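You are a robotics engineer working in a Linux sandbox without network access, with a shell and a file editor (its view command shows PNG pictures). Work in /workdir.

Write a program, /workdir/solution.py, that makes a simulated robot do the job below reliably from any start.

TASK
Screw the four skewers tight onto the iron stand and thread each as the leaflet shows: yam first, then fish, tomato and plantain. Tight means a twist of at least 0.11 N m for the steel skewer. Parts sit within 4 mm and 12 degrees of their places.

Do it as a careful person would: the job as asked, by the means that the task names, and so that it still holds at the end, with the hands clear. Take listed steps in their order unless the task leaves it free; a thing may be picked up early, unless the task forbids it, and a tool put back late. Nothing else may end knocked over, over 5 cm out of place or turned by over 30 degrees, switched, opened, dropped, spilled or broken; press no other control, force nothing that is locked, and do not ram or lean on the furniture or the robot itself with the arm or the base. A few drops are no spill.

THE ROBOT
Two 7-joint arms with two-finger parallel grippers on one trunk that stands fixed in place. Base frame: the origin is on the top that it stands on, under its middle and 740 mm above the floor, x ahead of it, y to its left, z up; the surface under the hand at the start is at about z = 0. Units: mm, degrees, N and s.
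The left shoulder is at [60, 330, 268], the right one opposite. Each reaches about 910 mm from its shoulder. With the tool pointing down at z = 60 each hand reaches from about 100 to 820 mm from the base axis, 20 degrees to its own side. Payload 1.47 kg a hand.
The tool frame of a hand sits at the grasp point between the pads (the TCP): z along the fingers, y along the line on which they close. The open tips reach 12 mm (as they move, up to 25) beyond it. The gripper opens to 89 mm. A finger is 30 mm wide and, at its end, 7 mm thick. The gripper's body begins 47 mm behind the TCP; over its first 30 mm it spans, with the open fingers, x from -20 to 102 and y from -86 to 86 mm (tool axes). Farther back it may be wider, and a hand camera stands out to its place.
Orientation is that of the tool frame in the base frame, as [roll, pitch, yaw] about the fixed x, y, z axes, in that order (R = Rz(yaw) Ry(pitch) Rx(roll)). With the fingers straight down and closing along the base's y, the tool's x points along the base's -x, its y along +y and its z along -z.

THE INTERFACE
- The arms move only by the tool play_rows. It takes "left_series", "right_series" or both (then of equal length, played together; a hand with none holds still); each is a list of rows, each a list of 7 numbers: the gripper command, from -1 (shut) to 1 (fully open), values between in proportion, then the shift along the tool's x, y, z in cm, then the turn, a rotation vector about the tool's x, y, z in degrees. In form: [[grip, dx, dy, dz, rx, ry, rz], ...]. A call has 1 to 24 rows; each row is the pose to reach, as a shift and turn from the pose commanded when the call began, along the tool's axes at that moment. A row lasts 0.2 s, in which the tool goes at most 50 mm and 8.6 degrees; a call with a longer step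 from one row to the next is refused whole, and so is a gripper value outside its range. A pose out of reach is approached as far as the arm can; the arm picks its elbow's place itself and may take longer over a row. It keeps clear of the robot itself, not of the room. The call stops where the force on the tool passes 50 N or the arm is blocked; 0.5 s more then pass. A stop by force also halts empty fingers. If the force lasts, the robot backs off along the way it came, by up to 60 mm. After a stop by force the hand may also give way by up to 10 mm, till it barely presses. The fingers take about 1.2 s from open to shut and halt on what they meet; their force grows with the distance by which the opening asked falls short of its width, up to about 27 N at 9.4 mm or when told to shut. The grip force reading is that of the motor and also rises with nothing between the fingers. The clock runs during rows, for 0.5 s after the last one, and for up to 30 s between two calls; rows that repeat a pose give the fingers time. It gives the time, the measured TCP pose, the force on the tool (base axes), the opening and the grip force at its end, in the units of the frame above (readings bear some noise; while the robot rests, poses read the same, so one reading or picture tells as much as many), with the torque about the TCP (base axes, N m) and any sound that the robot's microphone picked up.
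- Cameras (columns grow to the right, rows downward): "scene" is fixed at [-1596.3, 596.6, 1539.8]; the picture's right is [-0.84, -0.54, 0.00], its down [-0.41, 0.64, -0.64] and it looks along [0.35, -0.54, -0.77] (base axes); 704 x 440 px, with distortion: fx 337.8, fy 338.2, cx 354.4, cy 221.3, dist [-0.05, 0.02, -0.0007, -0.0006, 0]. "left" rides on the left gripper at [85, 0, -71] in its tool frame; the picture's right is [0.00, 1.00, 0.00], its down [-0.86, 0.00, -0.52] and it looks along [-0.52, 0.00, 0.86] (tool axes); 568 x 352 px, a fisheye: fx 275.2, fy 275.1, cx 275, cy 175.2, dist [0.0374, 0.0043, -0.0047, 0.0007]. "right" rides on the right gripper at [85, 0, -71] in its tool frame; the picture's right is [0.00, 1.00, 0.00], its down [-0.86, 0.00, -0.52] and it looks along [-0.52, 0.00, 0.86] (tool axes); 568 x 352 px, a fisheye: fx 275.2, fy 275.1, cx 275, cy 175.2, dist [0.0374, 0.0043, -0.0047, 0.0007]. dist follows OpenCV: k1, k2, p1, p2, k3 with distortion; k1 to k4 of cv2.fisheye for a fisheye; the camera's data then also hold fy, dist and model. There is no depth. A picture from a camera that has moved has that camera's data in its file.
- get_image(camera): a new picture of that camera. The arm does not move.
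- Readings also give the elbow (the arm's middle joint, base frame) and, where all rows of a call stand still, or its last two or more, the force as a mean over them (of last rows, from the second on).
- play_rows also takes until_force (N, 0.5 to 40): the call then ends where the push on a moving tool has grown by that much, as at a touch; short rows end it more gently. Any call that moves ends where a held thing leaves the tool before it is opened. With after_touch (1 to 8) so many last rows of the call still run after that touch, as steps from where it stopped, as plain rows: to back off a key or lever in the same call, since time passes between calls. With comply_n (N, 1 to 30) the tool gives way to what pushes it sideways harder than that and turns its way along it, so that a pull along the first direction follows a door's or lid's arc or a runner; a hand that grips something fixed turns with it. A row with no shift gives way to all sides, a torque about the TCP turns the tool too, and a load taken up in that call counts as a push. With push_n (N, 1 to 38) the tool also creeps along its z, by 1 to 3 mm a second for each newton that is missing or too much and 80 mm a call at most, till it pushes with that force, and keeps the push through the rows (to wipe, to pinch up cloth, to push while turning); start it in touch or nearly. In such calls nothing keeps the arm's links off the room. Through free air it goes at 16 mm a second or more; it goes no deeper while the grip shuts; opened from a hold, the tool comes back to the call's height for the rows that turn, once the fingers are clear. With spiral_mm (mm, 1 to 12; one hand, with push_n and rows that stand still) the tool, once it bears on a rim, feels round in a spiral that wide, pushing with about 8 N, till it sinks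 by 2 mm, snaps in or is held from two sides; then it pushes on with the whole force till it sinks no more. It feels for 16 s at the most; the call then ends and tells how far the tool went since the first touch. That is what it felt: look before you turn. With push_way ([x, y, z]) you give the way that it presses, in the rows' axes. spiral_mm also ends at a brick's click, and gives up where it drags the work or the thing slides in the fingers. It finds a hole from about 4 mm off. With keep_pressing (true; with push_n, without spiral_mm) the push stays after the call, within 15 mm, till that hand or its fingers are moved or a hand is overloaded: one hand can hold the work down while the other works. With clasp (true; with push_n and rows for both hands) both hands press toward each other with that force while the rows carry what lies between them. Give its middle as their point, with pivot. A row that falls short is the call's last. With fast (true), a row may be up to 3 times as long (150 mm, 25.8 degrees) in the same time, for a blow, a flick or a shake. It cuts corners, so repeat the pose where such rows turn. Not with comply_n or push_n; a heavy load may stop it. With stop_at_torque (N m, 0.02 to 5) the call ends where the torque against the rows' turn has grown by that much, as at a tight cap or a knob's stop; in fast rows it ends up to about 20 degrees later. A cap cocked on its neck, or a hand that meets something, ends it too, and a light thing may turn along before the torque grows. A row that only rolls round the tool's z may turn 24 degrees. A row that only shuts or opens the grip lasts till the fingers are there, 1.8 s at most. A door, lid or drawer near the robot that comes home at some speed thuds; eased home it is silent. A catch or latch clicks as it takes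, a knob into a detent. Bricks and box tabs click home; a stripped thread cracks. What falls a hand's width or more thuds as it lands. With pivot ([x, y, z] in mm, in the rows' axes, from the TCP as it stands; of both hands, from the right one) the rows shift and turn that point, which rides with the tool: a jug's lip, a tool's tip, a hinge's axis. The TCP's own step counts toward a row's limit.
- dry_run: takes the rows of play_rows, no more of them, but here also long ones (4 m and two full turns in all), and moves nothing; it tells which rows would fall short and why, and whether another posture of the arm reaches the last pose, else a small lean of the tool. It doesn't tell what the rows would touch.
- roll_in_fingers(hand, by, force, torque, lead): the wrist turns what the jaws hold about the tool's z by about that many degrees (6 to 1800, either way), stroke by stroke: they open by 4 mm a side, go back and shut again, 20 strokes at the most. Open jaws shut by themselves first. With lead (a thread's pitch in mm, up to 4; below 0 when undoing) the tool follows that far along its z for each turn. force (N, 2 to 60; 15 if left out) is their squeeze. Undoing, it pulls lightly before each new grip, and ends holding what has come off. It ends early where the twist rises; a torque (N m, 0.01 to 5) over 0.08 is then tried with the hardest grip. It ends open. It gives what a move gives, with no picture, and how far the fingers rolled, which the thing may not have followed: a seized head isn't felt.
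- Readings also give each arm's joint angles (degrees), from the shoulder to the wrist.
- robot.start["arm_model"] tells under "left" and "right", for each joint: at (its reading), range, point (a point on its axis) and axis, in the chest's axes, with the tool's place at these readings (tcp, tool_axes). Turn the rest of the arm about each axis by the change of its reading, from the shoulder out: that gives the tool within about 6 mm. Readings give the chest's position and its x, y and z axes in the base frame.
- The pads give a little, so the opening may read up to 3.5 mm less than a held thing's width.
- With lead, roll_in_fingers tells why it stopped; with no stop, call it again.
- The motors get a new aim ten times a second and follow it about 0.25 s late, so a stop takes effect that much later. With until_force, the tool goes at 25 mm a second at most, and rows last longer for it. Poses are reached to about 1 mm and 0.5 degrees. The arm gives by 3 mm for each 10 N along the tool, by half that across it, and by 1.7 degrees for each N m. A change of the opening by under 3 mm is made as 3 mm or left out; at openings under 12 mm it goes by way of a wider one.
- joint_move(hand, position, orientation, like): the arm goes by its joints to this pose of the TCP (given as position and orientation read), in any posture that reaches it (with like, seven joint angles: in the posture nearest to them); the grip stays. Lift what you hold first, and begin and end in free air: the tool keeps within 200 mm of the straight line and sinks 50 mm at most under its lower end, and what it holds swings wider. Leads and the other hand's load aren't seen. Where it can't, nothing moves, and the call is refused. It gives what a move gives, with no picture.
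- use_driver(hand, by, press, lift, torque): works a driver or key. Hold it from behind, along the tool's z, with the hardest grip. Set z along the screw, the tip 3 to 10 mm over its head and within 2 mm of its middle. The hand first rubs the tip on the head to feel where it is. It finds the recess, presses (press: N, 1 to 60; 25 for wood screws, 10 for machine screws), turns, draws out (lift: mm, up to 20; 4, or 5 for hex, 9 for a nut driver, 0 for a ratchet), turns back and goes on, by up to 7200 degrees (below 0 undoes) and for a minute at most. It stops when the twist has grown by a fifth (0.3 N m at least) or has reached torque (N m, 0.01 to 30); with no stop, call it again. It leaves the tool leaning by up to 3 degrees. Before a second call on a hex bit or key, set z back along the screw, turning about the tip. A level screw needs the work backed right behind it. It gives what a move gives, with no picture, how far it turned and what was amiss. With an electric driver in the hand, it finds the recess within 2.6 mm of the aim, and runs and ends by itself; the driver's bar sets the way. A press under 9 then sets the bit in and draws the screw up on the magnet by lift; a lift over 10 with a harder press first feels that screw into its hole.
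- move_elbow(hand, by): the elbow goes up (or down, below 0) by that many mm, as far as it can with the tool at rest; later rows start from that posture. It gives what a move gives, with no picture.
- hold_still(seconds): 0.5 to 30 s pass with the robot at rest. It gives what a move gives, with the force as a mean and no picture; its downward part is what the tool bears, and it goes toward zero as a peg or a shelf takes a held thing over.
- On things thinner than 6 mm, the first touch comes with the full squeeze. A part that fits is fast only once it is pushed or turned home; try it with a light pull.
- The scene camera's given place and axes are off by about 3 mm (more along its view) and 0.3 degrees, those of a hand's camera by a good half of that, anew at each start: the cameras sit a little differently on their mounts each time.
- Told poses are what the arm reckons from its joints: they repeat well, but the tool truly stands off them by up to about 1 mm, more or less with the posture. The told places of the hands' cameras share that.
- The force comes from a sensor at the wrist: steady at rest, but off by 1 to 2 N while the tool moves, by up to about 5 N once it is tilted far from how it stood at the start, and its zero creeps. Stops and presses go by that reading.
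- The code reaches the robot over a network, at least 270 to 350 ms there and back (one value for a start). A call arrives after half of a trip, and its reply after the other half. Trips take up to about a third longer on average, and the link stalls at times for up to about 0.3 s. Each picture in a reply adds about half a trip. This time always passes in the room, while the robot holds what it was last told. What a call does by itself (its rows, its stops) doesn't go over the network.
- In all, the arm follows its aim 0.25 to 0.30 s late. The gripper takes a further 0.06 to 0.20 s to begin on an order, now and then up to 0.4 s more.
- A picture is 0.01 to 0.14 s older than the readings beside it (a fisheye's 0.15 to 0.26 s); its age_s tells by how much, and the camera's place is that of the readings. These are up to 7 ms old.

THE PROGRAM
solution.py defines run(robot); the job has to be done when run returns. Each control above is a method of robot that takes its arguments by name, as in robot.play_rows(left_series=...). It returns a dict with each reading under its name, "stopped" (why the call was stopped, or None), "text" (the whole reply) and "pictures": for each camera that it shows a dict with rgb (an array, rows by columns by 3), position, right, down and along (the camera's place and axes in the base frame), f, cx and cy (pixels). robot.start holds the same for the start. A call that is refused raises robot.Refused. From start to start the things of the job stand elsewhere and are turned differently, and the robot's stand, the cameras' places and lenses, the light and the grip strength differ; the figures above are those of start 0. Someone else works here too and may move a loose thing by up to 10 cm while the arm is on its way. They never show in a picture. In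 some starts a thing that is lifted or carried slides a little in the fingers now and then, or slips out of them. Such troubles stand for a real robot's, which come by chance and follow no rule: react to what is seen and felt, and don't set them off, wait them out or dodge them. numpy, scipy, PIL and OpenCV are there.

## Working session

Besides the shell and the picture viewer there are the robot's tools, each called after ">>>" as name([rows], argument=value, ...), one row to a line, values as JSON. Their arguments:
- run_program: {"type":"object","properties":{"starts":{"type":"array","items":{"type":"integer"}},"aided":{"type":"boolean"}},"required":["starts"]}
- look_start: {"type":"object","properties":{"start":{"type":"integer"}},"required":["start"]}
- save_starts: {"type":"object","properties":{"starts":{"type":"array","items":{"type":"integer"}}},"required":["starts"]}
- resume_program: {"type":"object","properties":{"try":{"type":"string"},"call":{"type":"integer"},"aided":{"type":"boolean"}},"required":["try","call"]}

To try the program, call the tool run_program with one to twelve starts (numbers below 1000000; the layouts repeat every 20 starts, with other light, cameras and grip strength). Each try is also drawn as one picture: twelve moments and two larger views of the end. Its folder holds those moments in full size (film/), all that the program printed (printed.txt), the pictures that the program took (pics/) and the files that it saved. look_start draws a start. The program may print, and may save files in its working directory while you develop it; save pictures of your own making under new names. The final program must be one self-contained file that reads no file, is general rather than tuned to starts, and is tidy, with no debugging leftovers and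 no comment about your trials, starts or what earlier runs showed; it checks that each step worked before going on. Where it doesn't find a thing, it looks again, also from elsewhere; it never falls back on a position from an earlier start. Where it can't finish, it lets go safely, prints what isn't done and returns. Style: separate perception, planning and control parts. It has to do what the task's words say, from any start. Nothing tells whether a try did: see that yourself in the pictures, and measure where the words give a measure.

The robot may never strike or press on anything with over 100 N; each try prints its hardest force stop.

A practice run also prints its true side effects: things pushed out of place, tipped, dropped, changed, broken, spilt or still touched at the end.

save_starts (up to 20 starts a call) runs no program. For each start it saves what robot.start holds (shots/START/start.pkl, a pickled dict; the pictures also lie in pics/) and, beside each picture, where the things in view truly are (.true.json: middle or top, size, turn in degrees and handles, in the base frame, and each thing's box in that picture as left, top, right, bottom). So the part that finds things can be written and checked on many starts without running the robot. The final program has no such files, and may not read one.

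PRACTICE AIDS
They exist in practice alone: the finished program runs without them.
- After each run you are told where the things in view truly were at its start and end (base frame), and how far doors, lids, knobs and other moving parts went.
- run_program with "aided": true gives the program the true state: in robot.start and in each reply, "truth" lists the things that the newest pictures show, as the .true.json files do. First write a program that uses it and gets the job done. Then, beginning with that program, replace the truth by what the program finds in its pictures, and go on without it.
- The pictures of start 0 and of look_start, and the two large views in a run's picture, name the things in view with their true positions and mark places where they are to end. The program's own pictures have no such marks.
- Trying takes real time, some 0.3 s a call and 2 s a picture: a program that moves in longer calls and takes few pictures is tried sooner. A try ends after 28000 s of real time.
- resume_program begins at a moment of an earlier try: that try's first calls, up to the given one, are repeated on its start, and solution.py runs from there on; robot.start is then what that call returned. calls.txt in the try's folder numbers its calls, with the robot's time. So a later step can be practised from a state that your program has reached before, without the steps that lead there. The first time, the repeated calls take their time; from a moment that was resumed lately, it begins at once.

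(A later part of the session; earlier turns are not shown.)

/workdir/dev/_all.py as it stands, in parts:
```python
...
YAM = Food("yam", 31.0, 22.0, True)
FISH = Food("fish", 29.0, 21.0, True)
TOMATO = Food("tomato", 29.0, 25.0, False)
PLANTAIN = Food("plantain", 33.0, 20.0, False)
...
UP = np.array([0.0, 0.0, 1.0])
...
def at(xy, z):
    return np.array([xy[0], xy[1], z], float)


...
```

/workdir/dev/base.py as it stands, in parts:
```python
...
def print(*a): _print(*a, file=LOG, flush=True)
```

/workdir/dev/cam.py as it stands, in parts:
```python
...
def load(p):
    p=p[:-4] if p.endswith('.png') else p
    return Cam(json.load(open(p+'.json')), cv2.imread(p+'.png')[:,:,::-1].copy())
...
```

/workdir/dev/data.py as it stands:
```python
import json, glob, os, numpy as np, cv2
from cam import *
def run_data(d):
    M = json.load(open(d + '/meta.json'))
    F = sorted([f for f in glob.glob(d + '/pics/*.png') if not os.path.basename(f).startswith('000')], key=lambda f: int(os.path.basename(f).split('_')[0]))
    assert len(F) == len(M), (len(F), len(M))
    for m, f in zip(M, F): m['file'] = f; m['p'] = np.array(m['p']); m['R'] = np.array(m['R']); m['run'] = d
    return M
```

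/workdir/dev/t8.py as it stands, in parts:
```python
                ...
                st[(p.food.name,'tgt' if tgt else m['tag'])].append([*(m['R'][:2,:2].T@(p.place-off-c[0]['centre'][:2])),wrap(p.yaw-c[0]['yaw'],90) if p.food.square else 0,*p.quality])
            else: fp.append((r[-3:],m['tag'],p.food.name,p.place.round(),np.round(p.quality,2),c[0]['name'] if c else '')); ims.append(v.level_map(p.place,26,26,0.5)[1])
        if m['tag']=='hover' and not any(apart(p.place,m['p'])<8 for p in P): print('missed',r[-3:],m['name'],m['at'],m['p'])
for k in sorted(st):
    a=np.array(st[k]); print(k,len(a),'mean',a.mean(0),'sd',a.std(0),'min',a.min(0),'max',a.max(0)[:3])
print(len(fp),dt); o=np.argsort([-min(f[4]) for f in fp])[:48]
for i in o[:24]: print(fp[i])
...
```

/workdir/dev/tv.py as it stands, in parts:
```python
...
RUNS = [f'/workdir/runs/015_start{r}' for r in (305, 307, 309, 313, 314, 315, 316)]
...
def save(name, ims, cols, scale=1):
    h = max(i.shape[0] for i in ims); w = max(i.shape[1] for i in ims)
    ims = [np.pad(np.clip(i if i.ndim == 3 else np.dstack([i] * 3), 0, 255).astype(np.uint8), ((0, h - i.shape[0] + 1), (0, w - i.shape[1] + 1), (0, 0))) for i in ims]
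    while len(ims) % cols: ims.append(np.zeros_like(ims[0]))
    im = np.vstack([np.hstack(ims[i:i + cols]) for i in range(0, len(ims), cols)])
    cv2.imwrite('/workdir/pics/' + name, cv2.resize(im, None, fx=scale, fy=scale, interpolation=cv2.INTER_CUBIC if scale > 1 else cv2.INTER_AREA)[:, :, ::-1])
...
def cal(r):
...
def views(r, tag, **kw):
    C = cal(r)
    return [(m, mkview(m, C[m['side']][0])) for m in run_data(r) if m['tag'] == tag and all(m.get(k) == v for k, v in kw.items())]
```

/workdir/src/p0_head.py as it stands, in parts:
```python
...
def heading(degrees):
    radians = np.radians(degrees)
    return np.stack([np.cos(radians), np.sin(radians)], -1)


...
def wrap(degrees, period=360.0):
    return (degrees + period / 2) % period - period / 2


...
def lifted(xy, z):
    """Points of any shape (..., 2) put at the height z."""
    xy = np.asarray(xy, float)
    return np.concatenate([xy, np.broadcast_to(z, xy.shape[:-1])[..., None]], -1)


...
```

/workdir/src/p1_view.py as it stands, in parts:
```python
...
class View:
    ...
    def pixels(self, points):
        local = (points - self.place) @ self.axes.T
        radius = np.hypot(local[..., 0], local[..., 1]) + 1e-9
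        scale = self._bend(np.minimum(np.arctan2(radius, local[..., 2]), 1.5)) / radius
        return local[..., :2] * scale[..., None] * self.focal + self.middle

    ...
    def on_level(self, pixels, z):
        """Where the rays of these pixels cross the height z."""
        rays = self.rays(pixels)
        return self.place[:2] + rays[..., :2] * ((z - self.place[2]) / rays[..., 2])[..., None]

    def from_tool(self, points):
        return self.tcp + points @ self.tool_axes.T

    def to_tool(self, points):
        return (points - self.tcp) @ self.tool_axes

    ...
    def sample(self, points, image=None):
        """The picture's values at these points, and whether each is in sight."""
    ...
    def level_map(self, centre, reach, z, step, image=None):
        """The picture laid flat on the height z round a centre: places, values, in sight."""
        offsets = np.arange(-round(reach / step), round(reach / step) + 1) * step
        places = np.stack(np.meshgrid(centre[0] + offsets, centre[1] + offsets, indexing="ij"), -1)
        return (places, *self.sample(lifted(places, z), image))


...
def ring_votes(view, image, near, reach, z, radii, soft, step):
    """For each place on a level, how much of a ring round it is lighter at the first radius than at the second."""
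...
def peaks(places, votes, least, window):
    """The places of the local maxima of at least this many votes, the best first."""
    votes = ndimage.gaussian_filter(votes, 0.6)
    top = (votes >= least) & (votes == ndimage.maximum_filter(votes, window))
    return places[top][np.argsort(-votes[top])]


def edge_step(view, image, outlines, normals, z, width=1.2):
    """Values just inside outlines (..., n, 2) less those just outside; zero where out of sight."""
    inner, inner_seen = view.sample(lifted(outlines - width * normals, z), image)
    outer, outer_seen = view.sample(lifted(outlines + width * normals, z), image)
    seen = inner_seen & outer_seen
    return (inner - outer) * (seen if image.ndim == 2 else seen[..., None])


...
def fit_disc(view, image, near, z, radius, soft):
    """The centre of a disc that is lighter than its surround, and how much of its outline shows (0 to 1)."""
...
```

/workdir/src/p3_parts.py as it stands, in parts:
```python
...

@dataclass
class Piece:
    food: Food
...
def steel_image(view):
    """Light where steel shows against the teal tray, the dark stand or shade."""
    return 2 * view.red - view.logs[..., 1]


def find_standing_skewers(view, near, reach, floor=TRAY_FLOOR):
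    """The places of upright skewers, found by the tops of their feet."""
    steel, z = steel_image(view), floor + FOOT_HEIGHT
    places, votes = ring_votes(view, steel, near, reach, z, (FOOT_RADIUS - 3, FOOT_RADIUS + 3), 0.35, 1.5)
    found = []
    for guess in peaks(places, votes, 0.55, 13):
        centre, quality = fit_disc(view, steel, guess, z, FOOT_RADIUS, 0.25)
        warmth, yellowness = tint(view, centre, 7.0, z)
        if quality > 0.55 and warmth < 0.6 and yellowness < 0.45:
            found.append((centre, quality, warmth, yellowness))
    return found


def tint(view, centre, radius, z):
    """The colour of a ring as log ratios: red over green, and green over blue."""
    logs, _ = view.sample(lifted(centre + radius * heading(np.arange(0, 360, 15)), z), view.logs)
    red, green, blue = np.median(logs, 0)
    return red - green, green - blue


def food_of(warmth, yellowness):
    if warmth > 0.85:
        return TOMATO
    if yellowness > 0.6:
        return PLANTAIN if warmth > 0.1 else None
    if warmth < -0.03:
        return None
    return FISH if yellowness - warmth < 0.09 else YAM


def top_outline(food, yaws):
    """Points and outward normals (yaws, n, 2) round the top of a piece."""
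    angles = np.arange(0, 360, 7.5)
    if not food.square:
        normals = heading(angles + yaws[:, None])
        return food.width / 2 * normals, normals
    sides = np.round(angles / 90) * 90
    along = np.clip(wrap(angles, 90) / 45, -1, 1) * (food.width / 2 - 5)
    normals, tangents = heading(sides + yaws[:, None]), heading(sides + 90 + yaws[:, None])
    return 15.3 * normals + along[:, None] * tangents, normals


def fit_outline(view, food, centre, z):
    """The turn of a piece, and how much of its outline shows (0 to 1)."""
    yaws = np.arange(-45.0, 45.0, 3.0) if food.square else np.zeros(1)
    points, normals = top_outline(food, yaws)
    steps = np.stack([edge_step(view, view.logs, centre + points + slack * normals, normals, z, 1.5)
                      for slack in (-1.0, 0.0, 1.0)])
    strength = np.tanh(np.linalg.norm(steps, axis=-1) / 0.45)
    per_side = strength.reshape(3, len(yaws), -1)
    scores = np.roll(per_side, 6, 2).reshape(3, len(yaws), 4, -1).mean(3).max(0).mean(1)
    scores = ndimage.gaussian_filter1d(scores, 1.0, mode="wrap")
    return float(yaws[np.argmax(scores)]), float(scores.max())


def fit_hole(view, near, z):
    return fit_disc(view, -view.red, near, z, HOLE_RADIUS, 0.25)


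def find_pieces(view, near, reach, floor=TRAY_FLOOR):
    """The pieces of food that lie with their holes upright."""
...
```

View /workdir/pics/a.png

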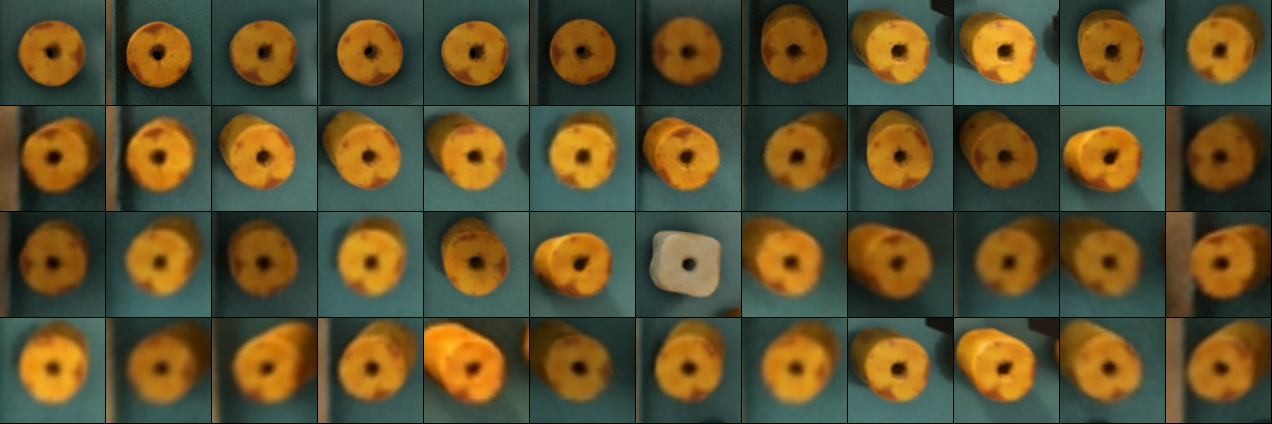

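```bash
cd /workdir/dev; python3 - <<'EOF'
s=open('../src/p3_parts.py').read()
i=s.index('def food_of'); 
s=s[:i]+'''def food_of(warmth, yellowness):
    if warmth > 0.85:
        return TOMATO
    if yellowness > 0.6:
        return PLANTAIN if warmth > 0.1 else None
    if warmth < -0.05 or yellowness < 0.0:
        return None
    return FISH if yellowness < 1.3 * warmth + 0.02 else YAM


def side_outline(food, yaws):
    """Points and outward normals (yaws, n, 2) round a piece, in four runs of equal length."""
    angles = np.arange(-41.25, 315, 7.5)
    if not food.square:
        normals = heading(angles + yaws[:, None])
        return food.width / 2 * normals, normals
    sides = np.round(angles / 90) * 90 + yaws[:, None]
    along = wrap(angles, 90) / 45 * 11.0
    return 15.2 * heading(sides) + along[:, None] * heading(sides + 90), heading(sides)


def fit_outline(view, food, centre, floor):
    """The turn of a piece, and how much of its outline shows (0 to 1)."""
    yaws = np.arange(-45.0, 45.0, 3.0) if food.square else np.zeros(1)
    points, normals = side_outline(food, yaws)
    facing = np.sum(normals * (view.place[:2] - centre - points), -1) / (view.place[2] - floor)
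    if food is TOMATO:
        z = floor + food.height / 2 - 5.5 * np.tanh(facing)
    else:
        z = np.where(facing > 0, floor + 2, floor + food.height - 2)
    steps = np.stack([edge_step(view, view.logs, centre + points + slack * normals, normals, z, 1.5)
                      for slack in (-1.5, -0.5, 0.5, 1.5)])
    strength = np.tanh(np.linalg.norm(steps, axis=-1) / 0.45)
    scores = strength.reshape(4, len(yaws), 4, -1).mean(3).max(0).mean(1)
    scores = ndimage.gaussian_filter1d(scores, 1.5, mode="wrap")
    return float(yaws[np.argmax(scores)]), float(scores.max())


def fit_hole(view, near, top):
    return fit_disc(view, -view.red, near, top - 1.0, HOLE_RADIUS, 0.25)


def plain_top(view, food, centre, top):
    """The share of a piece's top that has the food's colour."""
    radii = np.array([5.5, 7.0] if food is TOMATO else [6.5, 9.0, 11.5])
    logs, _ = view.sample(lifted(centre + radii[:, None, None] * heading(np.arange(0, 360, 15)), top - 1), view.logs)
    logs = logs.reshape(-1, 3)
    off = logs - np.median(logs, 0)
    return float(np.mean((np.abs(off[:, 0]) < 0.4) & (np.abs(off[:, 0] - off[:, 1]) < 0.35)))


def find_pieces(view, near, reach, floor=TRAY_FLOOR):
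    """The pieces of food that lie with their holes upright."""
    z = floor + 22.0
    places, votes = ring_votes(view, view.red, near, reach, z, (7.0, 1.0), 0.4, 1.25)
    found = []
    for guess in peaks(places, votes, 0.7, 13):
        food = food_of(*tint(view, guess, 5.5 if tint(view, guess, 4.0, z)[0] > 0.85 else 9.0, z))
        if food is None:
            continue
        top = floor + food.height
        centre, hole = fit_hole(view, view.on_level(view.pixels(at(guess, z)), top - 1), top)
        if hole < 0.65: continue
        yaw, outline = fit_outline(view, food, centre, floor)
        found.append(Piece(food, centre, yaw, (hole, outline, plain_top(view, food, centre, top))))
    return found


'''
open('../src/p3_parts.py','w').write(s)
s=open('t8.py').read()
s=s.replace("            else: fp.append(","            elif not (p.food is PLANTAIN and 240<p.place[0]<350 and -40<p.place[1]<260 and p.quality[1]>0.8): fp.append(").replace("o[:24]","o[:14]")
open('t8.py','w').write(s)
EOF
python3 t8.py | grep -v missed
```

```text
('fish', 'hover') 35 mean [ 0.41  0.14 -1.74  0.99  0.66  1.  ] sd [ 0.45  0.64 12.94  0.02  0.06  0.  ] min [ -0.65  -1.88 -13.     0.88   0.42   1.  ] max [ 1.24  1.38 42.  ]
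('fish', 'resurvey') 24 mean [ 0.44 -0.19 -1.54  0.99  0.66  1.  ] sd [0.5  0.53 2.81 0.   0.06 0.  ] min [-0.48 -1.05 -7.    0.98  0.44  1.  ] max [1.25 0.69 4.  ]
('fish', 'survey') 54 mean [ 0.58  0.26 -1.63  0.96  0.66  1.  ] sd [0.71 0.67 9.64 0.03 0.08 0.  ] min [ -0.93  -1.41 -29.     0.87   0.4    1.  ] max [ 1.99  1.51 33.  ]
('fish', 'tgt') 27 mean [ 0.23 -0.21 -5.7   1.    0.59  1.  ] sd [ 0.55  0.52 11.46  0.    0.05  0.  ] min [ -1.14  -1.26 -24.     1.     0.48   1.  ] max [ 1.2   1.13 12.  ]
('plantain', 'hover') 70 mean [-0.28  0.09  0.    1.    0.96  1.  ] sd [0.52 0.49 0.   0.01 0.08 0.  ] min [-2.05 -1.19  0.    0.97  0.61  0.99] max [0.93 1.1  0.  ]
('plantain', 'resurvey') 42 mean [-0.1  -0.03  0.    0.97  0.93  1.  ] sd [0.59 0.47 0.   0.02 0.02 0.  ] min [-1.51 -1.2   0.    0.91  0.89  1.  ] max [1.44 0.83 0.  ]
('plantain', 'survey') 42 mean [ 0.29 -0.06  0.    0.97  0.94  1.  ] sd [0.67 0.52 0.   0.02 0.02 0.  ] min [-1.56 -1.62  0.    0.89  0.9   1.  ] max [1.48 0.92 0.  ]
('plantain', 'tgt') 27 mean [-0.07 -0.02  0.    1.    0.97  1.  ] sd [0.35 0.47 0.   0.   0.01 0.02] min [-0.62 -0.88  0.    1.    0.94  0.92] max [0.64 0.92 0.  ]
('tomato', 'hover') 96 mean [-0.53 -0.29  0.    0.99  0.98  0.8 ] sd [0.71 0.53 0.   0.01 0.02 0.08] min [-2.37 -1.39  0.    0.92  0.84  0.6 ] max [0.87 1.26 0.  ]
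('tomato', 'resurvey') 28 mean [ 0.15 -0.17  0.    0.98  0.99  0.91] sd [0.37 0.27 0.   0.02 0.01 0.07] min [-0.49 -0.73  0.    0.92  0.98  0.79] max [1.18 0.34 0.  ]
('tomato', 'survey') 51 mean [0.47 0.2  0.   0.95 0.99 0.91] sd [0.59 0.58 0.   0.04 0.01 0.06] min [-0.88 -1.08  0.    0.78  0.97  0.77] max [1.65 1.61 0.  ]
('tomato', 'tgt') 28 mean [-0.2  -0.41  0.    1.    1.    0.93] sd [0.49 0.41 0.   0.   0.   0.04] min [-1.79 -1.37  0.    1.    0.98  0.85] max [0.67 0.67 0.  ]
('yam', 'hover') 58 mean [-0.33 -0.1   1.72  0.99  0.9   1.  ] sd [0.74 0.47 4.15 0.02 0.09 0.  ] min [-4.29 -0.97 -6.    0.89  0.6   1.  ] max [ 0.77  1.16 13.  ]
('yam', 'resurvey') 24 mean [-0.11  0.03  1.58  0.98  0.92  1.  ] sd [0.43 0.41 3.73 0.01 0.05 0.  ] min [-0.83 -0.81 -2.    0.94  0.83  1.  ] max [ 1.5   0.83 15.  ]
('yam', 'survey') 62 mean [ 0.53 -0.19  0.1   0.98  0.94  1.  ] sd [0.69 0.69 2.93 0.02 0.05 0.  ] min [-1.09 -1.13 -7.    0.91  0.81  1.  ] max [2.25 2.52 9.  ]
('yam', 'tgt') 32 mean [0.07 0.03 1.91 1.   0.92 1.  ] sd [0.36 0.45 2.64 0.   0.06 0.  ] min [-0.57 -1.01 -3.    1.    0.84  1.  ] max [0.92 1.02 6.  ]
1113 0.04404735565185547
('315', 'hover', 'yam', array([280.,  -5.]), array([1.  , 0.98, 1.  ]), '')
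('316', 'resurvey', 'yam', array([ 246., -360.]), array([0.99, 0.7 , 1.  ]), 'fish chunk')
('314', 'survey', 'fish', array([ 306., -245.]), array([0.87, 0.67, 0.78]), '')
('309', 'resurvey', 'tomato', array([211., -92.]), array([0.67, 0.78, 0.71]), '')
('309', 'resurvey', 'tomato', array([304., -80.]), array([0.66, 0.83, 0.79]), '')
('316', 'hover', 'yam', array([ 305., -360.]), array([1.  , 0.65, 1.  ]), 'fish chunk')
('309', 'hover', 'plantain', array([ 495., -213.]), array([0.99, 0.65, 0.76]), '')
('307', 'hover', 'plantain', array([ 478., -407.]), array([0.96, 0.65, 0.69]), '')
('307', 'resurvey', 'yam', array([ 517., -300.]), array([0.8 , 0.65, 0.74]), '')
('305', 'resurvey', 'yam', array([ 556., -318.]), array([0.76, 0.65, 0.65]), '')
('307', 'resurvey', 'fish', array([ 496., -334.]), array([0.79, 0.65, 0.65]), '')
('316', 'hover', 'yam', array([ 247., -360.]), array([1.  , 0.64, 1.  ]), 'fish chunk')
('309', 'hover', 'yam', array([225., 225.]), array([0.77, 0.64, 0.85]), '')
('309', 'hover', 'plantain', array([ 390., -454.]), array([0.72, 0.64, 0.74]), '')
```

View /workdir/pics/a.png

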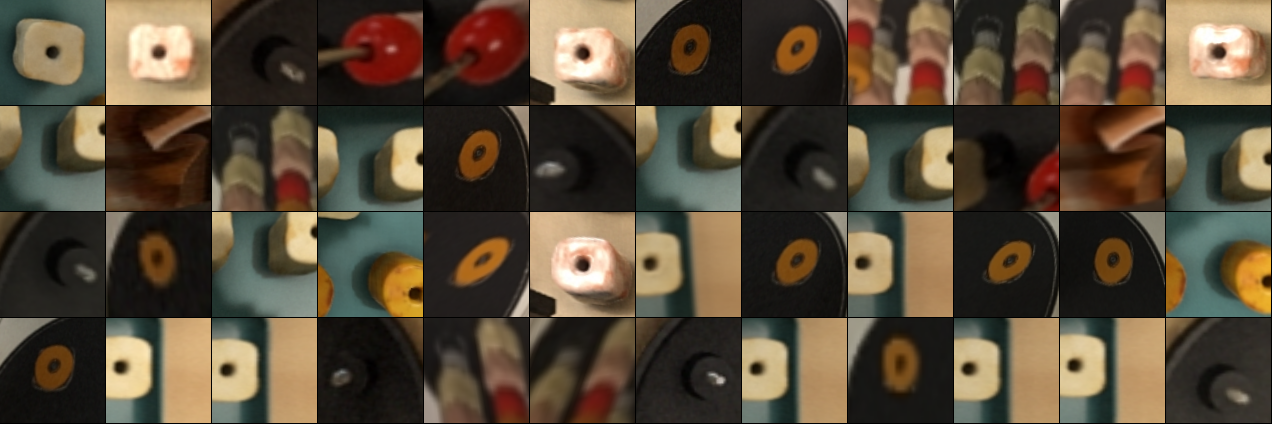

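```bash
cd /workdir/dev; python3 - <<'EOF'
s=open('../src/p3_parts.py').read()
i=s.index('def find_standing_skewers'); 
s=s[:i]+'''def ring_colours(view, centre, radii, z):
    """Log colours (n, 3) on rings round a centre."""
    rings = centre + np.array(radii)[:, None, None] * heading(np.arange(0, 360, 10))
    return view.sample(lifted(rings, z), view.logs)[0].reshape(-1, 3)


def tints(logs):
    """Warmth (red over green) and yellowness (green over blue) of log colours."""
    return logs[..., 0] - logs[..., 1], logs[..., 1] - logs[..., 2]


def find_standing_skewers(view, near, reach, floor=TRAY_FLOOR):
    """The places of upright skewers, found by the tops of their feet."""
    steel, z = steel_image(view), floor + FOOT_HEIGHT
    places, votes = ring_votes(view, steel, near, reach, z, (FOOT_RADIUS - 3, FOOT_RADIUS + 3), 0.35, 1.5)
    found = []
    for guess in peaks(places, votes, 0.55, 13):
        centre, quality = fit_disc(view, steel, guess, z, FOOT_RADIUS, 0.25)
        warmth, yellowness = tints(np.median(ring_colours(view, centre, [6.0, 8.0], z), 0))
        if quality > 0.55 and warmth < 0.6 and yellowness < 0.45:
            found.append((centre, quality, warmth, yellowness))
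    return found


def food_round(view, hole, z):
    """The food whose colours lie round a hole, or None."""
    if np.median(tints(ring_colours(view, hole, [3.0, 5.0], z))[0]) > 0.85:
        return TOMATO
    logs = ring_colours(view, hole, [6.5, 8.0, 9.5, 11.0], z)
    warmths, yellows = tints(logs)
    warmth, yellowness = np.median(warmths), np.median(yellows)
    if np.mean(np.abs(logs[:, 0] - np.median(logs[:, 0])) < 0.4) < 0.88 or warmth < -0.05 or yellowness < 0:
        return None
    if yellowness > 0.6:
        return PLANTAIN
    marbling = np.percentile(warmths, 90) - np.percentile(warmths, 10)
    view.dbg = (warmth, yellowness, marbling)
    return FISH if warmth + 2 * marbling > yellowness + 0.07 else YAM


def side_outline(food, yaws):
    """Points and outward normals (yaws, n, 2) round a piece, in four runs of equal length."""
    angles = np.arange(-41.25, 315, 7.5)
    if not food.square:
        normals = heading(angles + yaws[:, None])
        return food.width / 2 * normals, normals
    sides = np.round(angles / 90) * 90 + yaws[:, None]
    along = wrap(angles, 90) / 45 * 11.0
    return 15.2 * heading(sides) + along[:, None] * heading(sides + 90), heading(sides)


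def fit_outline(view, food, centre, floor):
    """The turn of a piece, and how much of its outline shows (0 to 1)."""
    yaws = np.arange(-45.0, 45.0, 3.0) if food.square else np.zeros(1)
    points, normals = side_outline(food, yaws)
    facing = np.sum(normals * (view.place[:2] - centre - points), -1) / (view.place[2] - floor)
    if food is TOMATO:
        z = floor + food.height / 2 - 5.5 * np.tanh(facing)
    else:
        z = np.where(facing > 0, floor + 3, floor + food.height - 3)
    steps = np.stack([edge_step(view, view.logs, centre + points + slack * normals, normals, z, 1.5)
                      for slack in (-1.5, -0.5, 0.5, 1.5)])
    if food is FISH:
        warmth, yellowness = tints(steps)
        strength = np.tanh((warmth - yellowness) / 0.15)
    else:
        strength = np.tanh(np.linalg.norm(steps, axis=-1) / 0.45)
    scores = strength.reshape(4, len(yaws), 4, -1).mean(3).max(0).mean(1)
    scores = ndimage.gaussian_filter1d(scores, 2.0, mode="wrap")
    return float(yaws[np.argmax(scores)]), float(scores.max())


def fit_hole(view, near, top):
    return fit_disc(view, -view.red, near, top - 1.0, HOLE_RADIUS, 0.25)


def find_pieces(view, near, reach, floor=TRAY_FLOOR):
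    """The pieces of food that lie with their holes upright."""
    z = floor + 22.0
    places, votes = ring_votes(view, view.red, near, reach, z, (7.0, 1.0), 0.4, 1.25)
    found = []
    for guess in peaks(places, votes, 0.7, 13):
        food = food_round(view, guess, z)
        if food is None:
            continue
        top = floor + food.height
        centre, hole = fit_hole(view, view.on_level(view.pixels(at(guess, z)), top - 1), top)
        if hole < 0.75: continue
        yaw, outline = fit_outline(view, food, centre, floor)
        found.append(Piece(food, centre, yaw, (hole, outline, *getattr(view,'dbg',(0,0,0)))))
    return found


'''
open('../src/p3_parts.py','w').write(s)
s=open('t8.py').read()
s=s.replace("-min(f[4])","-min(f[4][:2])").replace("a.max(0)[:3]","a.max(0)").replace("'mean',a.mean(0),'sd',a.std(0)","'mean',a.mean(0)[:3],'sd',a.std(0)[:3]")
open('t8.py','w').write(s)
EOF
python3 t8.py | grep -v missed
```

```text
('fish', 'hover') 37 mean [ 0.4   0.11 -2.46] sd [0.44 0.63 6.06] min [ -0.65  -1.88 -18.     0.88   0.29   0.07   0.08   0.05] max [1.24 1.38 4.   1.   0.56 0.27 0.18 0.25]
('fish', 'resurvey') 25 mean [ 0.42 -0.21  0.92] sd [0.5  0.53 3.52] min [-0.48 -1.05 -3.    0.98  0.37  0.09  0.11  0.04] max [1.25 0.69 9.   1.   0.63 0.3  0.21 0.18]
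('fish', 'survey') 55 mean [ 0.59  0.26 -0.62] sd [0.71 0.66 5.67] min [ -0.93  -1.41 -32.     0.87   0.38   0.1    0.11   0.04] max [1.99 1.51 9.   1.   0.73 0.3  0.21 0.19]
('fish', 'tgt') 28 mean [ 0.24 -0.22 -0.36] sd [0.55 0.51 2.32] min [-1.14 -1.26 -3.    1.    0.52  0.1   0.11  0.05] max [1.2  1.13 4.   1.   0.73 0.27 0.19 0.22]
('plantain', 'hover') 70 mean [-0.28  0.09  0.  ] sd [0.52 0.49 0.  ] min [-2.05 -1.19  0.    0.97  0.62  0.    0.    0.  ] max [0.93 1.1  0.   1.   1.   0.15 0.35 0.05]
('plantain', 'resurvey') 42 mean [-0.1  -0.03  0.  ] sd [0.59 0.47 0.  ] min [-1.51 -1.2   0.    0.91  0.89  0.    0.    0.  ] max [1.44 0.83 0.   1.   0.96 0.   0.   0.  ]
('plantain', 'survey') 42 mean [ 0.29 -0.06  0.  ] sd [0.67 0.52 0.  ] min [-1.56 -1.62  0.    0.89  0.9   0.    0.    0.  ] max [1.48 0.92 0.   0.99 0.97 0.16 0.37 0.04]
('plantain', 'tgt') 27 mean [-0.07 -0.02  0.  ] sd [0.35 0.47 0.  ] min [-0.62 -0.88  0.    1.    0.94  0.    0.    0.  ] max [0.64 0.92 0.   1.   0.99 0.   0.   0.  ]
('tomato', 'hover') 96 mean [-0.53 -0.29  0.  ] sd [0.71 0.53 0.  ] min [-2.37 -1.39  0.    0.92  0.84  0.    0.    0.  ] max [0.87 1.26 0.   1.   1.   0.27 0.19 0.22]
('tomato', 'resurvey') 27 mean [ 0.14 -0.15  0.  ] sd [0.37 0.25 0.  ] min [-0.49 -0.64  0.    0.92  0.98  0.    0.    0.  ] max [1.18 0.34 0.   1.   1.   0.3  0.21 0.18]
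('tomato', 'survey') 51 mean [0.47 0.2  0.  ] sd [0.59 0.58 0.  ] min [-0.88 -1.08  0.    0.78  0.97  0.    0.    0.  ] max [1.65 1.61 0.   0.99 1.   0.29 0.4  0.17]
('tomato', 'tgt') 28 mean [-0.2  -0.41  0.  ] sd [0.49 0.41 0.  ] min [-1.79 -1.37  0.    1.    0.98  0.    0.    0.  ] max [0.67 0.67 0.   1.   1.   0.   0.   0.  ]
('yam', 'hover') 58 mean [-0.33 -0.1   0.74] sd [0.74 0.47 2.64] min [-4.29 -0.97 -4.    0.89  0.57  0.05  0.25  0.01] max [0.77 1.16 8.   1.   0.99 0.17 0.4  0.05]
('yam', 'resurvey') 24 mean [-0.11  0.03  1.46] sd [0.43 0.41 3.45] min [-0.83 -0.81 -2.    0.94  0.83  0.05  0.23  0.01] max [ 1.5   0.83 15.    1.    0.99  0.15  0.37  0.03]
('yam', 'survey') 62 mean [ 0.53 -0.19  0.1 ] sd [0.69 0.69 2.83] min [-1.09 -1.13 -7.    0.91  0.81  0.05  0.24  0.01] max [2.25 2.52 6.   1.   0.99 0.2  0.4  0.05]
('yam', 'tgt') 32 mean [0.07 0.03 1.44] sd [0.36 0.45 1.98] min [-0.57 -1.01 -3.    1.    0.83  0.06  0.27  0.02] max [0.92 1.02 6.   1.   0.98 0.16 0.38 0.06]
101 0.052340030670166016
('315', 'hover', 'yam', array([280.,  -5.]), array([1.  , 0.97, 0.14, 0.29, 0.03]), '')
('307', 'resurvey', 'fish', array([ 194., -422.]), array([0.98, 0.83, 1.19, 0.29, 0.95]), 'cherry tomato')
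('314', 'hover', 'tomato', array([ 446., -128.]), array([0.87, 0.67, 0.  , 0.  , 0.  ]), '')
('314', 'hover', 'tomato', array([ 439., -137.]), array([0.9 , 0.64, 0.  , 0.  , 0.  ]), '')
('313', 'survey', 'yam', array([ 312., -247.]), array([0.76, 0.48, 0.03, 0.07, 0.04]), '')
('305', 'survey', 'yam', array([ 275., -245.]), array([0.81, 0.48, 0.03, 0.09, 0.03]), '')
('314', 'hover', 'fish', array([ 413., -168.]), array([0.81, 0.47, 0.41, 0.3 , 1.59]), '')
('307', 'survey', 'fish', array([ 235., -118.]), array([0.86, 0.31, 0.13, 0.14, 0.15]), '')
('307', 'survey', 'fish', array([ 220., -190.]), array([0.82, 0.29, 0.12, 0.16, 0.12]), '')
('316', 'survey', 'yam', array([438., -32.]), array([0.78, 0.28, 0.18, 0.38, 0.06]), '')
('316', 'survey', 'yam', array([ 255., -173.]), array([0.76, 0.27, 0.06, 0.1 , 0.03]), '')
('314', 'survey', 'fish', array([ 304., -236.]), array([0.78, 0.25, 0.17, 0.14, 0.05]), '')
('305', 'resurvey', 'yam', array([  96., -282.]), array([0.98, 0.24, 0.03, 0.1 , 0.07]), '')
('316', 'resurvey', 'yam', array([ 96., 271.]), array([0.92, 0.23, 0.06, 0.13, 0.06]), '')
```

View /workdir/pics/a.png

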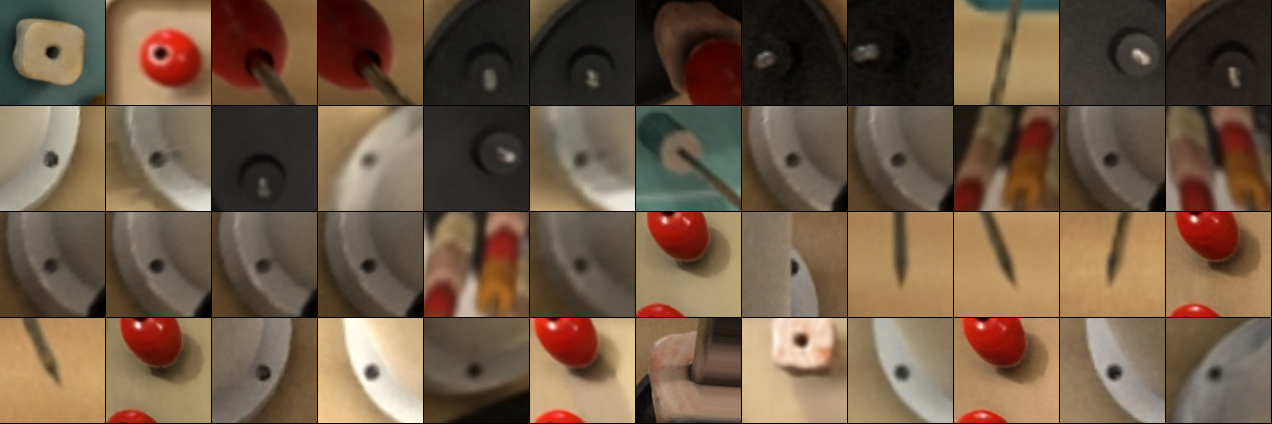

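```bash
cd /workdir/dev; python3 - <<'EOF'
s=open('../src/p3_parts.py').read()
s=s.replace("""    if np.median(tints(ring_colours(view, hole, [3.0, 5.0], z))[0]) > 0.85:
        return TOMATO
""","""    if np.percentile(tints(ring_colours(view, hole, [5.0, 7.0, 9.0], z))[0], 65) > 1.0:
        return TOMATO
""").replace("    view.dbg = (warmth, yellowness, marbling)\n","")
s=s.replace("""        if hole < 0.75: continue
        yaw, outline = fit_outline(view, food, centre, floor)
        found.append(Piece(food, centre, yaw, (hole, outline, *getattr(view,'dbg',(0,0,0)))))
""","""        if hole < 0.75:
            continue
        yaw, outline = fit_outline(view, food, centre, floor)
        if outline > LEAST_OUTLINE[food]:
            found.append(Piece(food, centre, yaw, hole + outline))
""").replace("""@dataclass
class Piece""","""LEAST_OUTLINE = {YAM: 0.55, FISH: 0.33, TOMATO: 0.75, PLANTAIN: 0.6}


@dataclass
class Piece""").replace("part of food --------------------------------------------------\n\n\nLEAST","X")
s+='''def held_offset(view, fit, offset, slides):
    """How far a held thing has slid down: the shift at which its feature, once at this tool offset, fits best."""
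    tries = [(fit(view.from_tool(offset + slide * UP)), slide) for slide in slides]
    (centre, quality), slide = max(tries, key=lambda entry: entry[0][1])
    ray = view.to_tool(at(centre, view.from_tool(offset + slide * UP)[2])) - view.to_tool(view.place)
    found = view.to_tool(view.place) + ray * (offset[0] - view.to_tool(view.place)[0]) / ray[0]
    return found, quality


'''
open('../src/p3_parts.py','w').write(s)
EOF
cat > t9.py <<'EOF'
from tv import *
import collections
st=collections.defaultdict(list); fp=[]; ims=[]
for r in RUNS:
    off=cal(r)['left'][3]; pegs=np.array(views(r,'survey',side='left')[0][0]['pegs'])[:,:2]
    for tag in ('survey','skewer_hover','skewer_gripped'):
        for k,(m,v) in enumerate(views(r,tag,side='left')):
            F=find_standing_skewers(v,m['p'][:2]+[30,0],260) if tag=='survey' else find_standing_skewers(v,m['p'][:2],100)
            n=0
            for c,*q in F:
                d=np.linalg.norm(pegs+off-c,axis=1); i=d.argmin()
                if d[i]<5:
                    n+=1
                    if tag=='survey' or i==k: st[tag].append([*(m['R'][:2,:2].T@(c-off-pegs[i])),*q]); st[r[-3:]+tag].append(c) if tag!='survey' else 0
                else: fp.append((r[-3:],tag,c.round(),np.round(q,2))); ims.append(v.level_map(c,26,20,0.5)[1])
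            if tag=='survey' and n<4: print(r[-3:],'only',n)
for k in ('survey','skewer_hover','skewer_gripped'):
    a=np.array(st[k]); print(k,len(a),'mean',a.mean(0),'sd',a.std(0),'min',a.min(0),'max',a.max(0))
for r in RUNS:
    try: print(r[-3:],(np.array(st[r[-3:]+'skewer_gripped'])-np.array(st[r[-3:]+'skewer_hover'])).ravel())
    except Exception as e: print(r[-3:],len(st[r[-3:]+'skewer_gripped']))
print(len(fp)); o=np.argsort([-f[3][0] for f in fp])[:24]
for i in o[:10]: print(fp[i])
ims=[ims[i] for i in o]; ims+=[np.zeros((105,105,3))]*(-len(ims)%12)
for r in RUNS:
    out=[]
    for (m,v),(m2,v2) in zip(views(r,'skewer_gripped'),views(r,'skewer_over')):
        c,q=fit_disc(v,steel_image(v),m['p'][:2],20,11,0.25); o=v.to_tool(at(c,20)); S=steel_image(v2)
        f,q2=held_offset(v2,lambda p:fit_disc(v2,S,p,p[2],11,0.25),o,(0,5,10)); out.append([*o[:2],q,*(f-o)[1:],q2])
        ims.append(v2.level_map(v2.from_tool(o),26,v2.from_tool(o)[2],0.5)[1])
    print(r[-3:],np.array(out).round(2).tolist())
save('a.png',ims,12)
EOF
python3 t9.py
```

```text
305 only 3
313 only 3
survey 54 mean [ 1.06 -0.34  0.84  0.05  0.14] sd [0.89 0.58 0.1  0.02 0.03] min [-0.66 -1.4   0.59 -0.    0.08] max [3.46 1.04 0.97 0.09 0.2 ]
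skewer_hover 28 mean [-0.13  0.3   0.97  0.02  0.03] sd [0.48 0.47 0.01 0.03 0.04] min [-1.2  -0.66  0.93 -0.02 -0.  ] max [0.82 1.24 0.99 0.1  0.16]
skewer_gripped 28 mean [-0.32  0.17  0.98  0.02  0.04] sd [0.49 0.6  0.01 0.03 0.04] min [-1.3  -1.26  0.94 -0.03  0.  ] max [1.12 1.25 0.99 0.11 0.18]
305 [-0.5   0.6   0.3   0.2  -0.6   0.09 -0.4   0.1 ]
307 [-0.3   0.    0.4   0.7   0.11  0.2   0.2  -0.2 ]
309 [-0.41  0.5  -0.5   0.2   0.9   0.1   0.2  -0.1 ]
313 [-0.1  0.2  0.3  0.7 -0.3 -0.3 -0.1  0.1]
314 [ 0.31  0.3   0.1   0.7   1.19  0.09  0.6  -0.2 ]
315 [-0.41  0.8  -0.21 -0.    0.7   0.3   0.31 -0.2 ]
316 [ 0.8  -0.3  -0.59  0.6   0.3   0.3   1.19 -0.  ]
162
('309', 'survey', array([205., -60.]), array([0.76, 0.08, 0.1 ]))
('309', 'survey', array([ 537., -111.]), array([0.72, 0.5 , 0.24]))
('313', 'survey', array([250., 157.]), array([0.69, 0.07, 0.27]))
('316', 'survey', array([249., 103.]), array([0.69, 0.14, 0.42]))
('313', 'survey', array([250., 100.]), array([0.68, 0.14, 0.4 ]))
('313', 'survey', array([251., -16.]), array([0.68, 0.07, 0.31]))
('307', 'survey', array([204.,  85.]), array([0.68, 0.16, 0.37]))
('305', 'survey', array([252., -15.]), array([0.68, 0.11, 0.34]))
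('315', 'survey', array([250., 158.]), array([0.68, 0.13, 0.28]))
('316', 'survey', array([250., 160.]), array([0.68, 0.07, 0.29]))
305 [[1.83, 0.46, 0.99, 0.1, 2.3, 0.8], [1.7, 0.2, 0.99, -0.9, 0.17, 0.93], [1.66, 0.43, 0.99, -0.51, 2.47, 0.93], [1.64, 0.4, 0.95, 0.68, 3.11, 0.69]]
307 [[-0.87, -1.0, 0.98, 1.1, 0.51, 0.79], [-1.27, -0.93, 0.98, -0.11, 3.14, 0.74], [-1.0, -0.8, 0.97, -0.29, 3.17, 0.61], [-1.37, -1.03, 0.94, 0.1, -1.03, 0.89]]
309 [[0.7, -1.04, 0.99, 1.0, -0.34, 0.96], [1.6, -0.03, 0.98, -0.7, -2.38, 0.93], [1.1, -1.46, 0.98, 1.6, -0.0, 0.97], [1.0, -0.96, 0.99, -0.0, 0.34, 0.91]]
313 [[-0.16, 1.34, 0.99, 0.3, -0.34, 0.86], [-0.3, 0.84, 0.99, 2.51, 0.69, 0.95], [-0.44, 1.36, 0.99, -0.5, 0.69, 0.94], [-1.06, 1.54, 0.97, 0.26, 3.36, 0.75]]
314 [[1.0, 0.94, 0.98, -0.46, -0.69, 0.92], [1.04, 1.24, 0.98, -2.39, -0.33, 0.95], [1.57, 0.05, 0.98, 0.9, 1.42, 0.94], [1.67, 0.34, 0.95, 0.18, 2.12, 0.94]]
315 [[0.07, -0.33, 0.98, 0.9, 1.18, 0.82], [1.06, -0.59, 0.98, 0.4, -1.19, 0.93], [0.6, -0.69, 0.98, -0.29, 2.59, 0.81], [1.36, -0.0, 0.98, 0.4, 2.07, 0.71]]
316 [[-0.31, -0.17, 0.97, 0.8, -1.87, 0.87], [-2.7, 0.87, 0.99, -0.5, 0.5, 0.87], [-2.4, 1.1, 0.99, -0.89, 2.27, 0.81], [-1.73, -0.06, 0.97, 0.6, 2.42, 0.76]]
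```

View /workdir/pics/a.png

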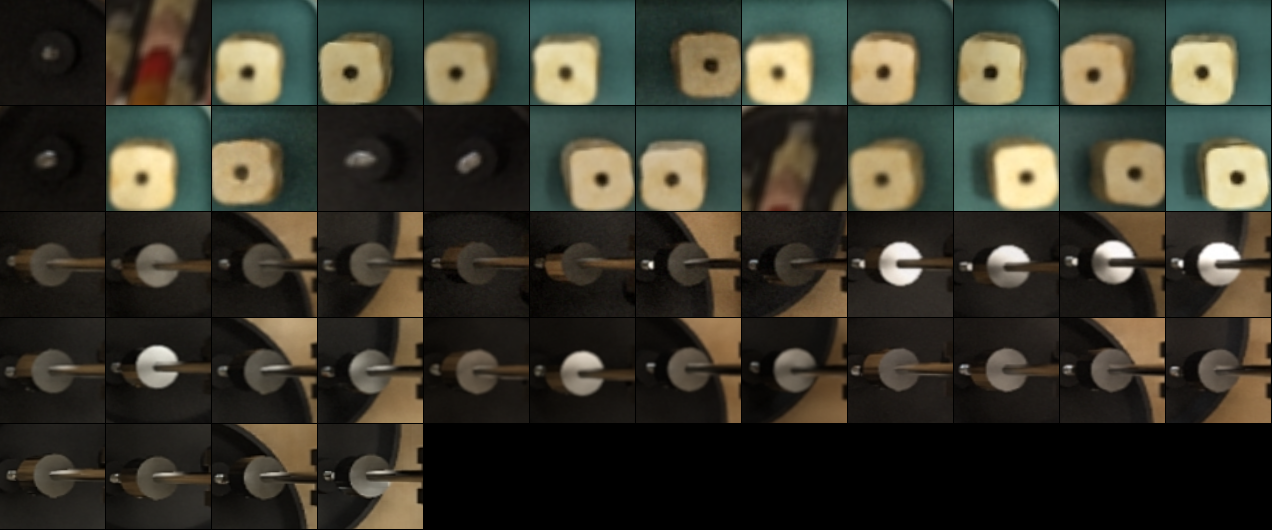

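```bash
cd /workdir/dev; cat ../runs/015_start313/pics/046_left.json 2>/dev/null | head -c 600; echo; cat > t10.py <<'EOF'
from tv import *
import collections
for r in RUNS[:4]:
    M=run_data(r); st=collections.defaultdict(list)
    for m in M:
        d=json.load(open(m['file'][:-4]+'.json')); c=m['R'].T@(np.array(d['position'])-m['p'])
        A=np.array([d['right'],d['down'],d['along']])@m['R']
        st[m['side'],m['tag']].append([*c,*Rotation.from_matrix(A).as_euler('zyx',degrees=True),d['age_s']])
    for k in [('left','cal'),('left','skewer_gripped'),('left','skewer_over'),('left','held'),('left','hover'),('right','held'),('right','gripped')]:
        a=np.array(st[k]); print(r[-3:],k,a.mean(0),a.std(0))
EOF
python3 t10.py; python3 -c "
import pickle
s=pickle.load(open('/workdir/shots/313/start.pkl','rb')); print({k:v for k,v in s['pictures']['left'].items() if k!='rgb'})"
```

```text
{"position": [326.8, -325.5, 211.8], "right": [-1.0, 0.0029, -0.0037], "down": [0.0006, 0.8546, 0.5192], "along": [0.0047, 0.5192, -0.8546], "f": 275.2, "cx": 275.0, "cy": 175.2, "fy": 275.1, "dist": [0.0374, 0.0043, -0.0047, 0.0007], "model": "fisheye", "age_s": 0.207}
305 ('left', 'cal') [ 85.55   0.34 -71.27 -90.04   0.03  31.15   0.24] [0.59 0.85 0.22 0.11 0.02 0.05 0.01]
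305 ('left', 'skewer_gripped') [ 86.08   0.44 -71.45 -90.04   0.01  31.13   0.23] [0.11 0.18 0.13 0.01 0.03 0.02 0.01]
305 ('left', 'skewer_over') [ 86.1    0.31 -71.33 -90.    -0.03  31.12   0.23] [0.33 0.26 0.54 0.04 0.06 0.07 0.01]
305 ('left', 'held') [ 86.     0.74 -71.45 -90.04   0.03  31.07   0.22] [0.26 0.26 0.36 0.04 0.07 0.14 0.01]
305 ('left', 'hover') [ 86.27   0.72 -71.32 -90.03   0.06  31.08   0.23] [0.3  0.3  0.23 0.03 0.05 0.04 0.  ]
305 ('right', 'held') [ 83.49  -0.15 -70.78 -90.07  -0.02  31.07   0.21] [0.36 0.28 0.26 0.05 0.07 0.09 0.01]
305 ('right', 'gripped') [ 83.84   0.11 -70.66 -90.01  -0.01  31.14   0.22] [0.17 0.2  0.14 0.03 0.03 0.03 0.01]
307 ('left', 'cal') [ 84.38  -0.23 -71.39 -90.02   0.03  31.08   0.18] [0.7  1.24 0.07 0.07 0.05 0.04 0.01]
307 ('left', 'skewer_gripped') [ 83.73  -0.39 -71.61 -90.     0.08  31.04   0.19] [0.1  0.03 0.07 0.01 0.02 0.02 0.  ]
307 ('left', 'skewer_over') [ 83.51  -0.37 -71.06 -89.98   0.06  31.1    0.19] [0.28 0.11 0.49 0.02 0.02 0.04 0.  ]
307 ('left', 'held') [ 83.16   0.12 -71.59 -89.95   0.12  30.97   0.18] [0.25 0.23 0.29 0.03 0.07 0.04 0.01]
307 ('left', 'hover') [ 83.47  -0.1  -71.8  -89.99   0.14  30.95   0.18] [0.22 0.15 0.33 0.04 0.05 0.04 0.01]
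307 ('right', 'held') [ 86.33  -0.27 -71.13 -90.    -0.    31.02   0.2 ] [0.25 0.28 0.22 0.06 0.15 0.09 0.01]
307 ('right', 'gripped') [ 86.59  -0.14 -70.61 -89.99  -0.06  31.22   0.21] [0.11 0.14 0.16 0.03 0.03 0.01 0.01]
309 ('left', 'cal') [ 85.68  -0.09 -71.66 -90.01  -0.01  31.16   0.2 ] [0.72 0.97 0.23 0.11 0.02 0.03 0.01]
309 ('left', 'skewer_gripped') [ 86.01  -0.91 -71.44 -90.    -0.03  31.14   0.2 ] [0.12 0.22 0.16 0.03 0.02 0.02 0.01]
309 ('left', 'skewer_over') [ 85.89  -0.86 -71.24 -90.02  -0.    31.16   0.19] [0.16 0.42 0.22 0.05 0.03 0.02 0.01]
309 ('left', 'held') [ 85.77  -0.66 -71.85 -90.02  -0.08  30.93   0.19] [0.29 0.4  0.29 0.06 0.07 0.09 0.01]
309 ('left', 'hover') [ 86.02  -0.75 -71.62 -90.     0.1   31.07   0.19] [0.23 0.28 0.28 0.03 0.07 0.06 0.01]
309 ('right', 'held') [ 83.94   1.31 -71.01 -89.95   0.02  30.96   0.23] [0.36 0.32 0.64 0.09 0.07 0.17 0.01]
309 ('right', 'gripped') [ 84.38   1.16 -70.58 -89.99   0.02  31.13   0.23] [0.16 0.13 0.14 0.02 0.02 0.02 0.01]
313 ('left', 'cal') [ 85.03   0.75 -71.31 -89.96   0.02  31.18   0.19] [0.97 0.46 0.19 0.07 0.04 0.05 0.01]
313 ('left', 'skewer_gripped') [ 85.19   1.52 -71.65 -89.99   0.08  31.19   0.19] [0.08 0.14 0.14 0.02 0.02 0.02 0.01]
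313 ('left', 'skewer_over') [ 85.19   1.64 -71.44 -89.99   0.04  31.22   0.19] [0.39 0.48 1.64 0.03 0.11 0.11 0.01]
313 ('left', 'held') [ 84.79   1.85 -72.12 -90.03   0.12  31.03   0.19] [0.42 0.51 0.54 0.07 0.07 0.15 0.01]
313 ('left', 'hover') [ 85.1    1.77 -71.72 -89.97   0.16  31.12   0.19] [0.11 0.3  0.24 0.03 0.07 0.04 0.01]
313 ('right', 'held') [ 84.41  -1.56 -70.73 -89.99  -0.07  30.98   0.19] [0.44 0.38 0.28 0.02 0.13 0.12 0.01]
313 ('right', 'gripped') [ 84.33  -1.56 -70.65 -89.99  -0.07  31.07   0.19] [0.14 0.19 0.14 0.03 0.02 0.03 0.01]
{'position': array([345.3, 167.1, 313.6]), 'right': array([-0.0017,  1.    ,  0.0015]), 'down': array([8.557e-01, 6.000e-04, 5.175e-01]), 'along': array([ 0.5175,  0.0022, -0.8557]), 'f': 275.2, 'cx': 275.0, 'cy': 175.2, 'fy': 275.1, 'dist': array([ 0.0374,  0.0043, -0.0047,  0.0007]), 'model': 'fisheye', 'age_s': 0.203}
```

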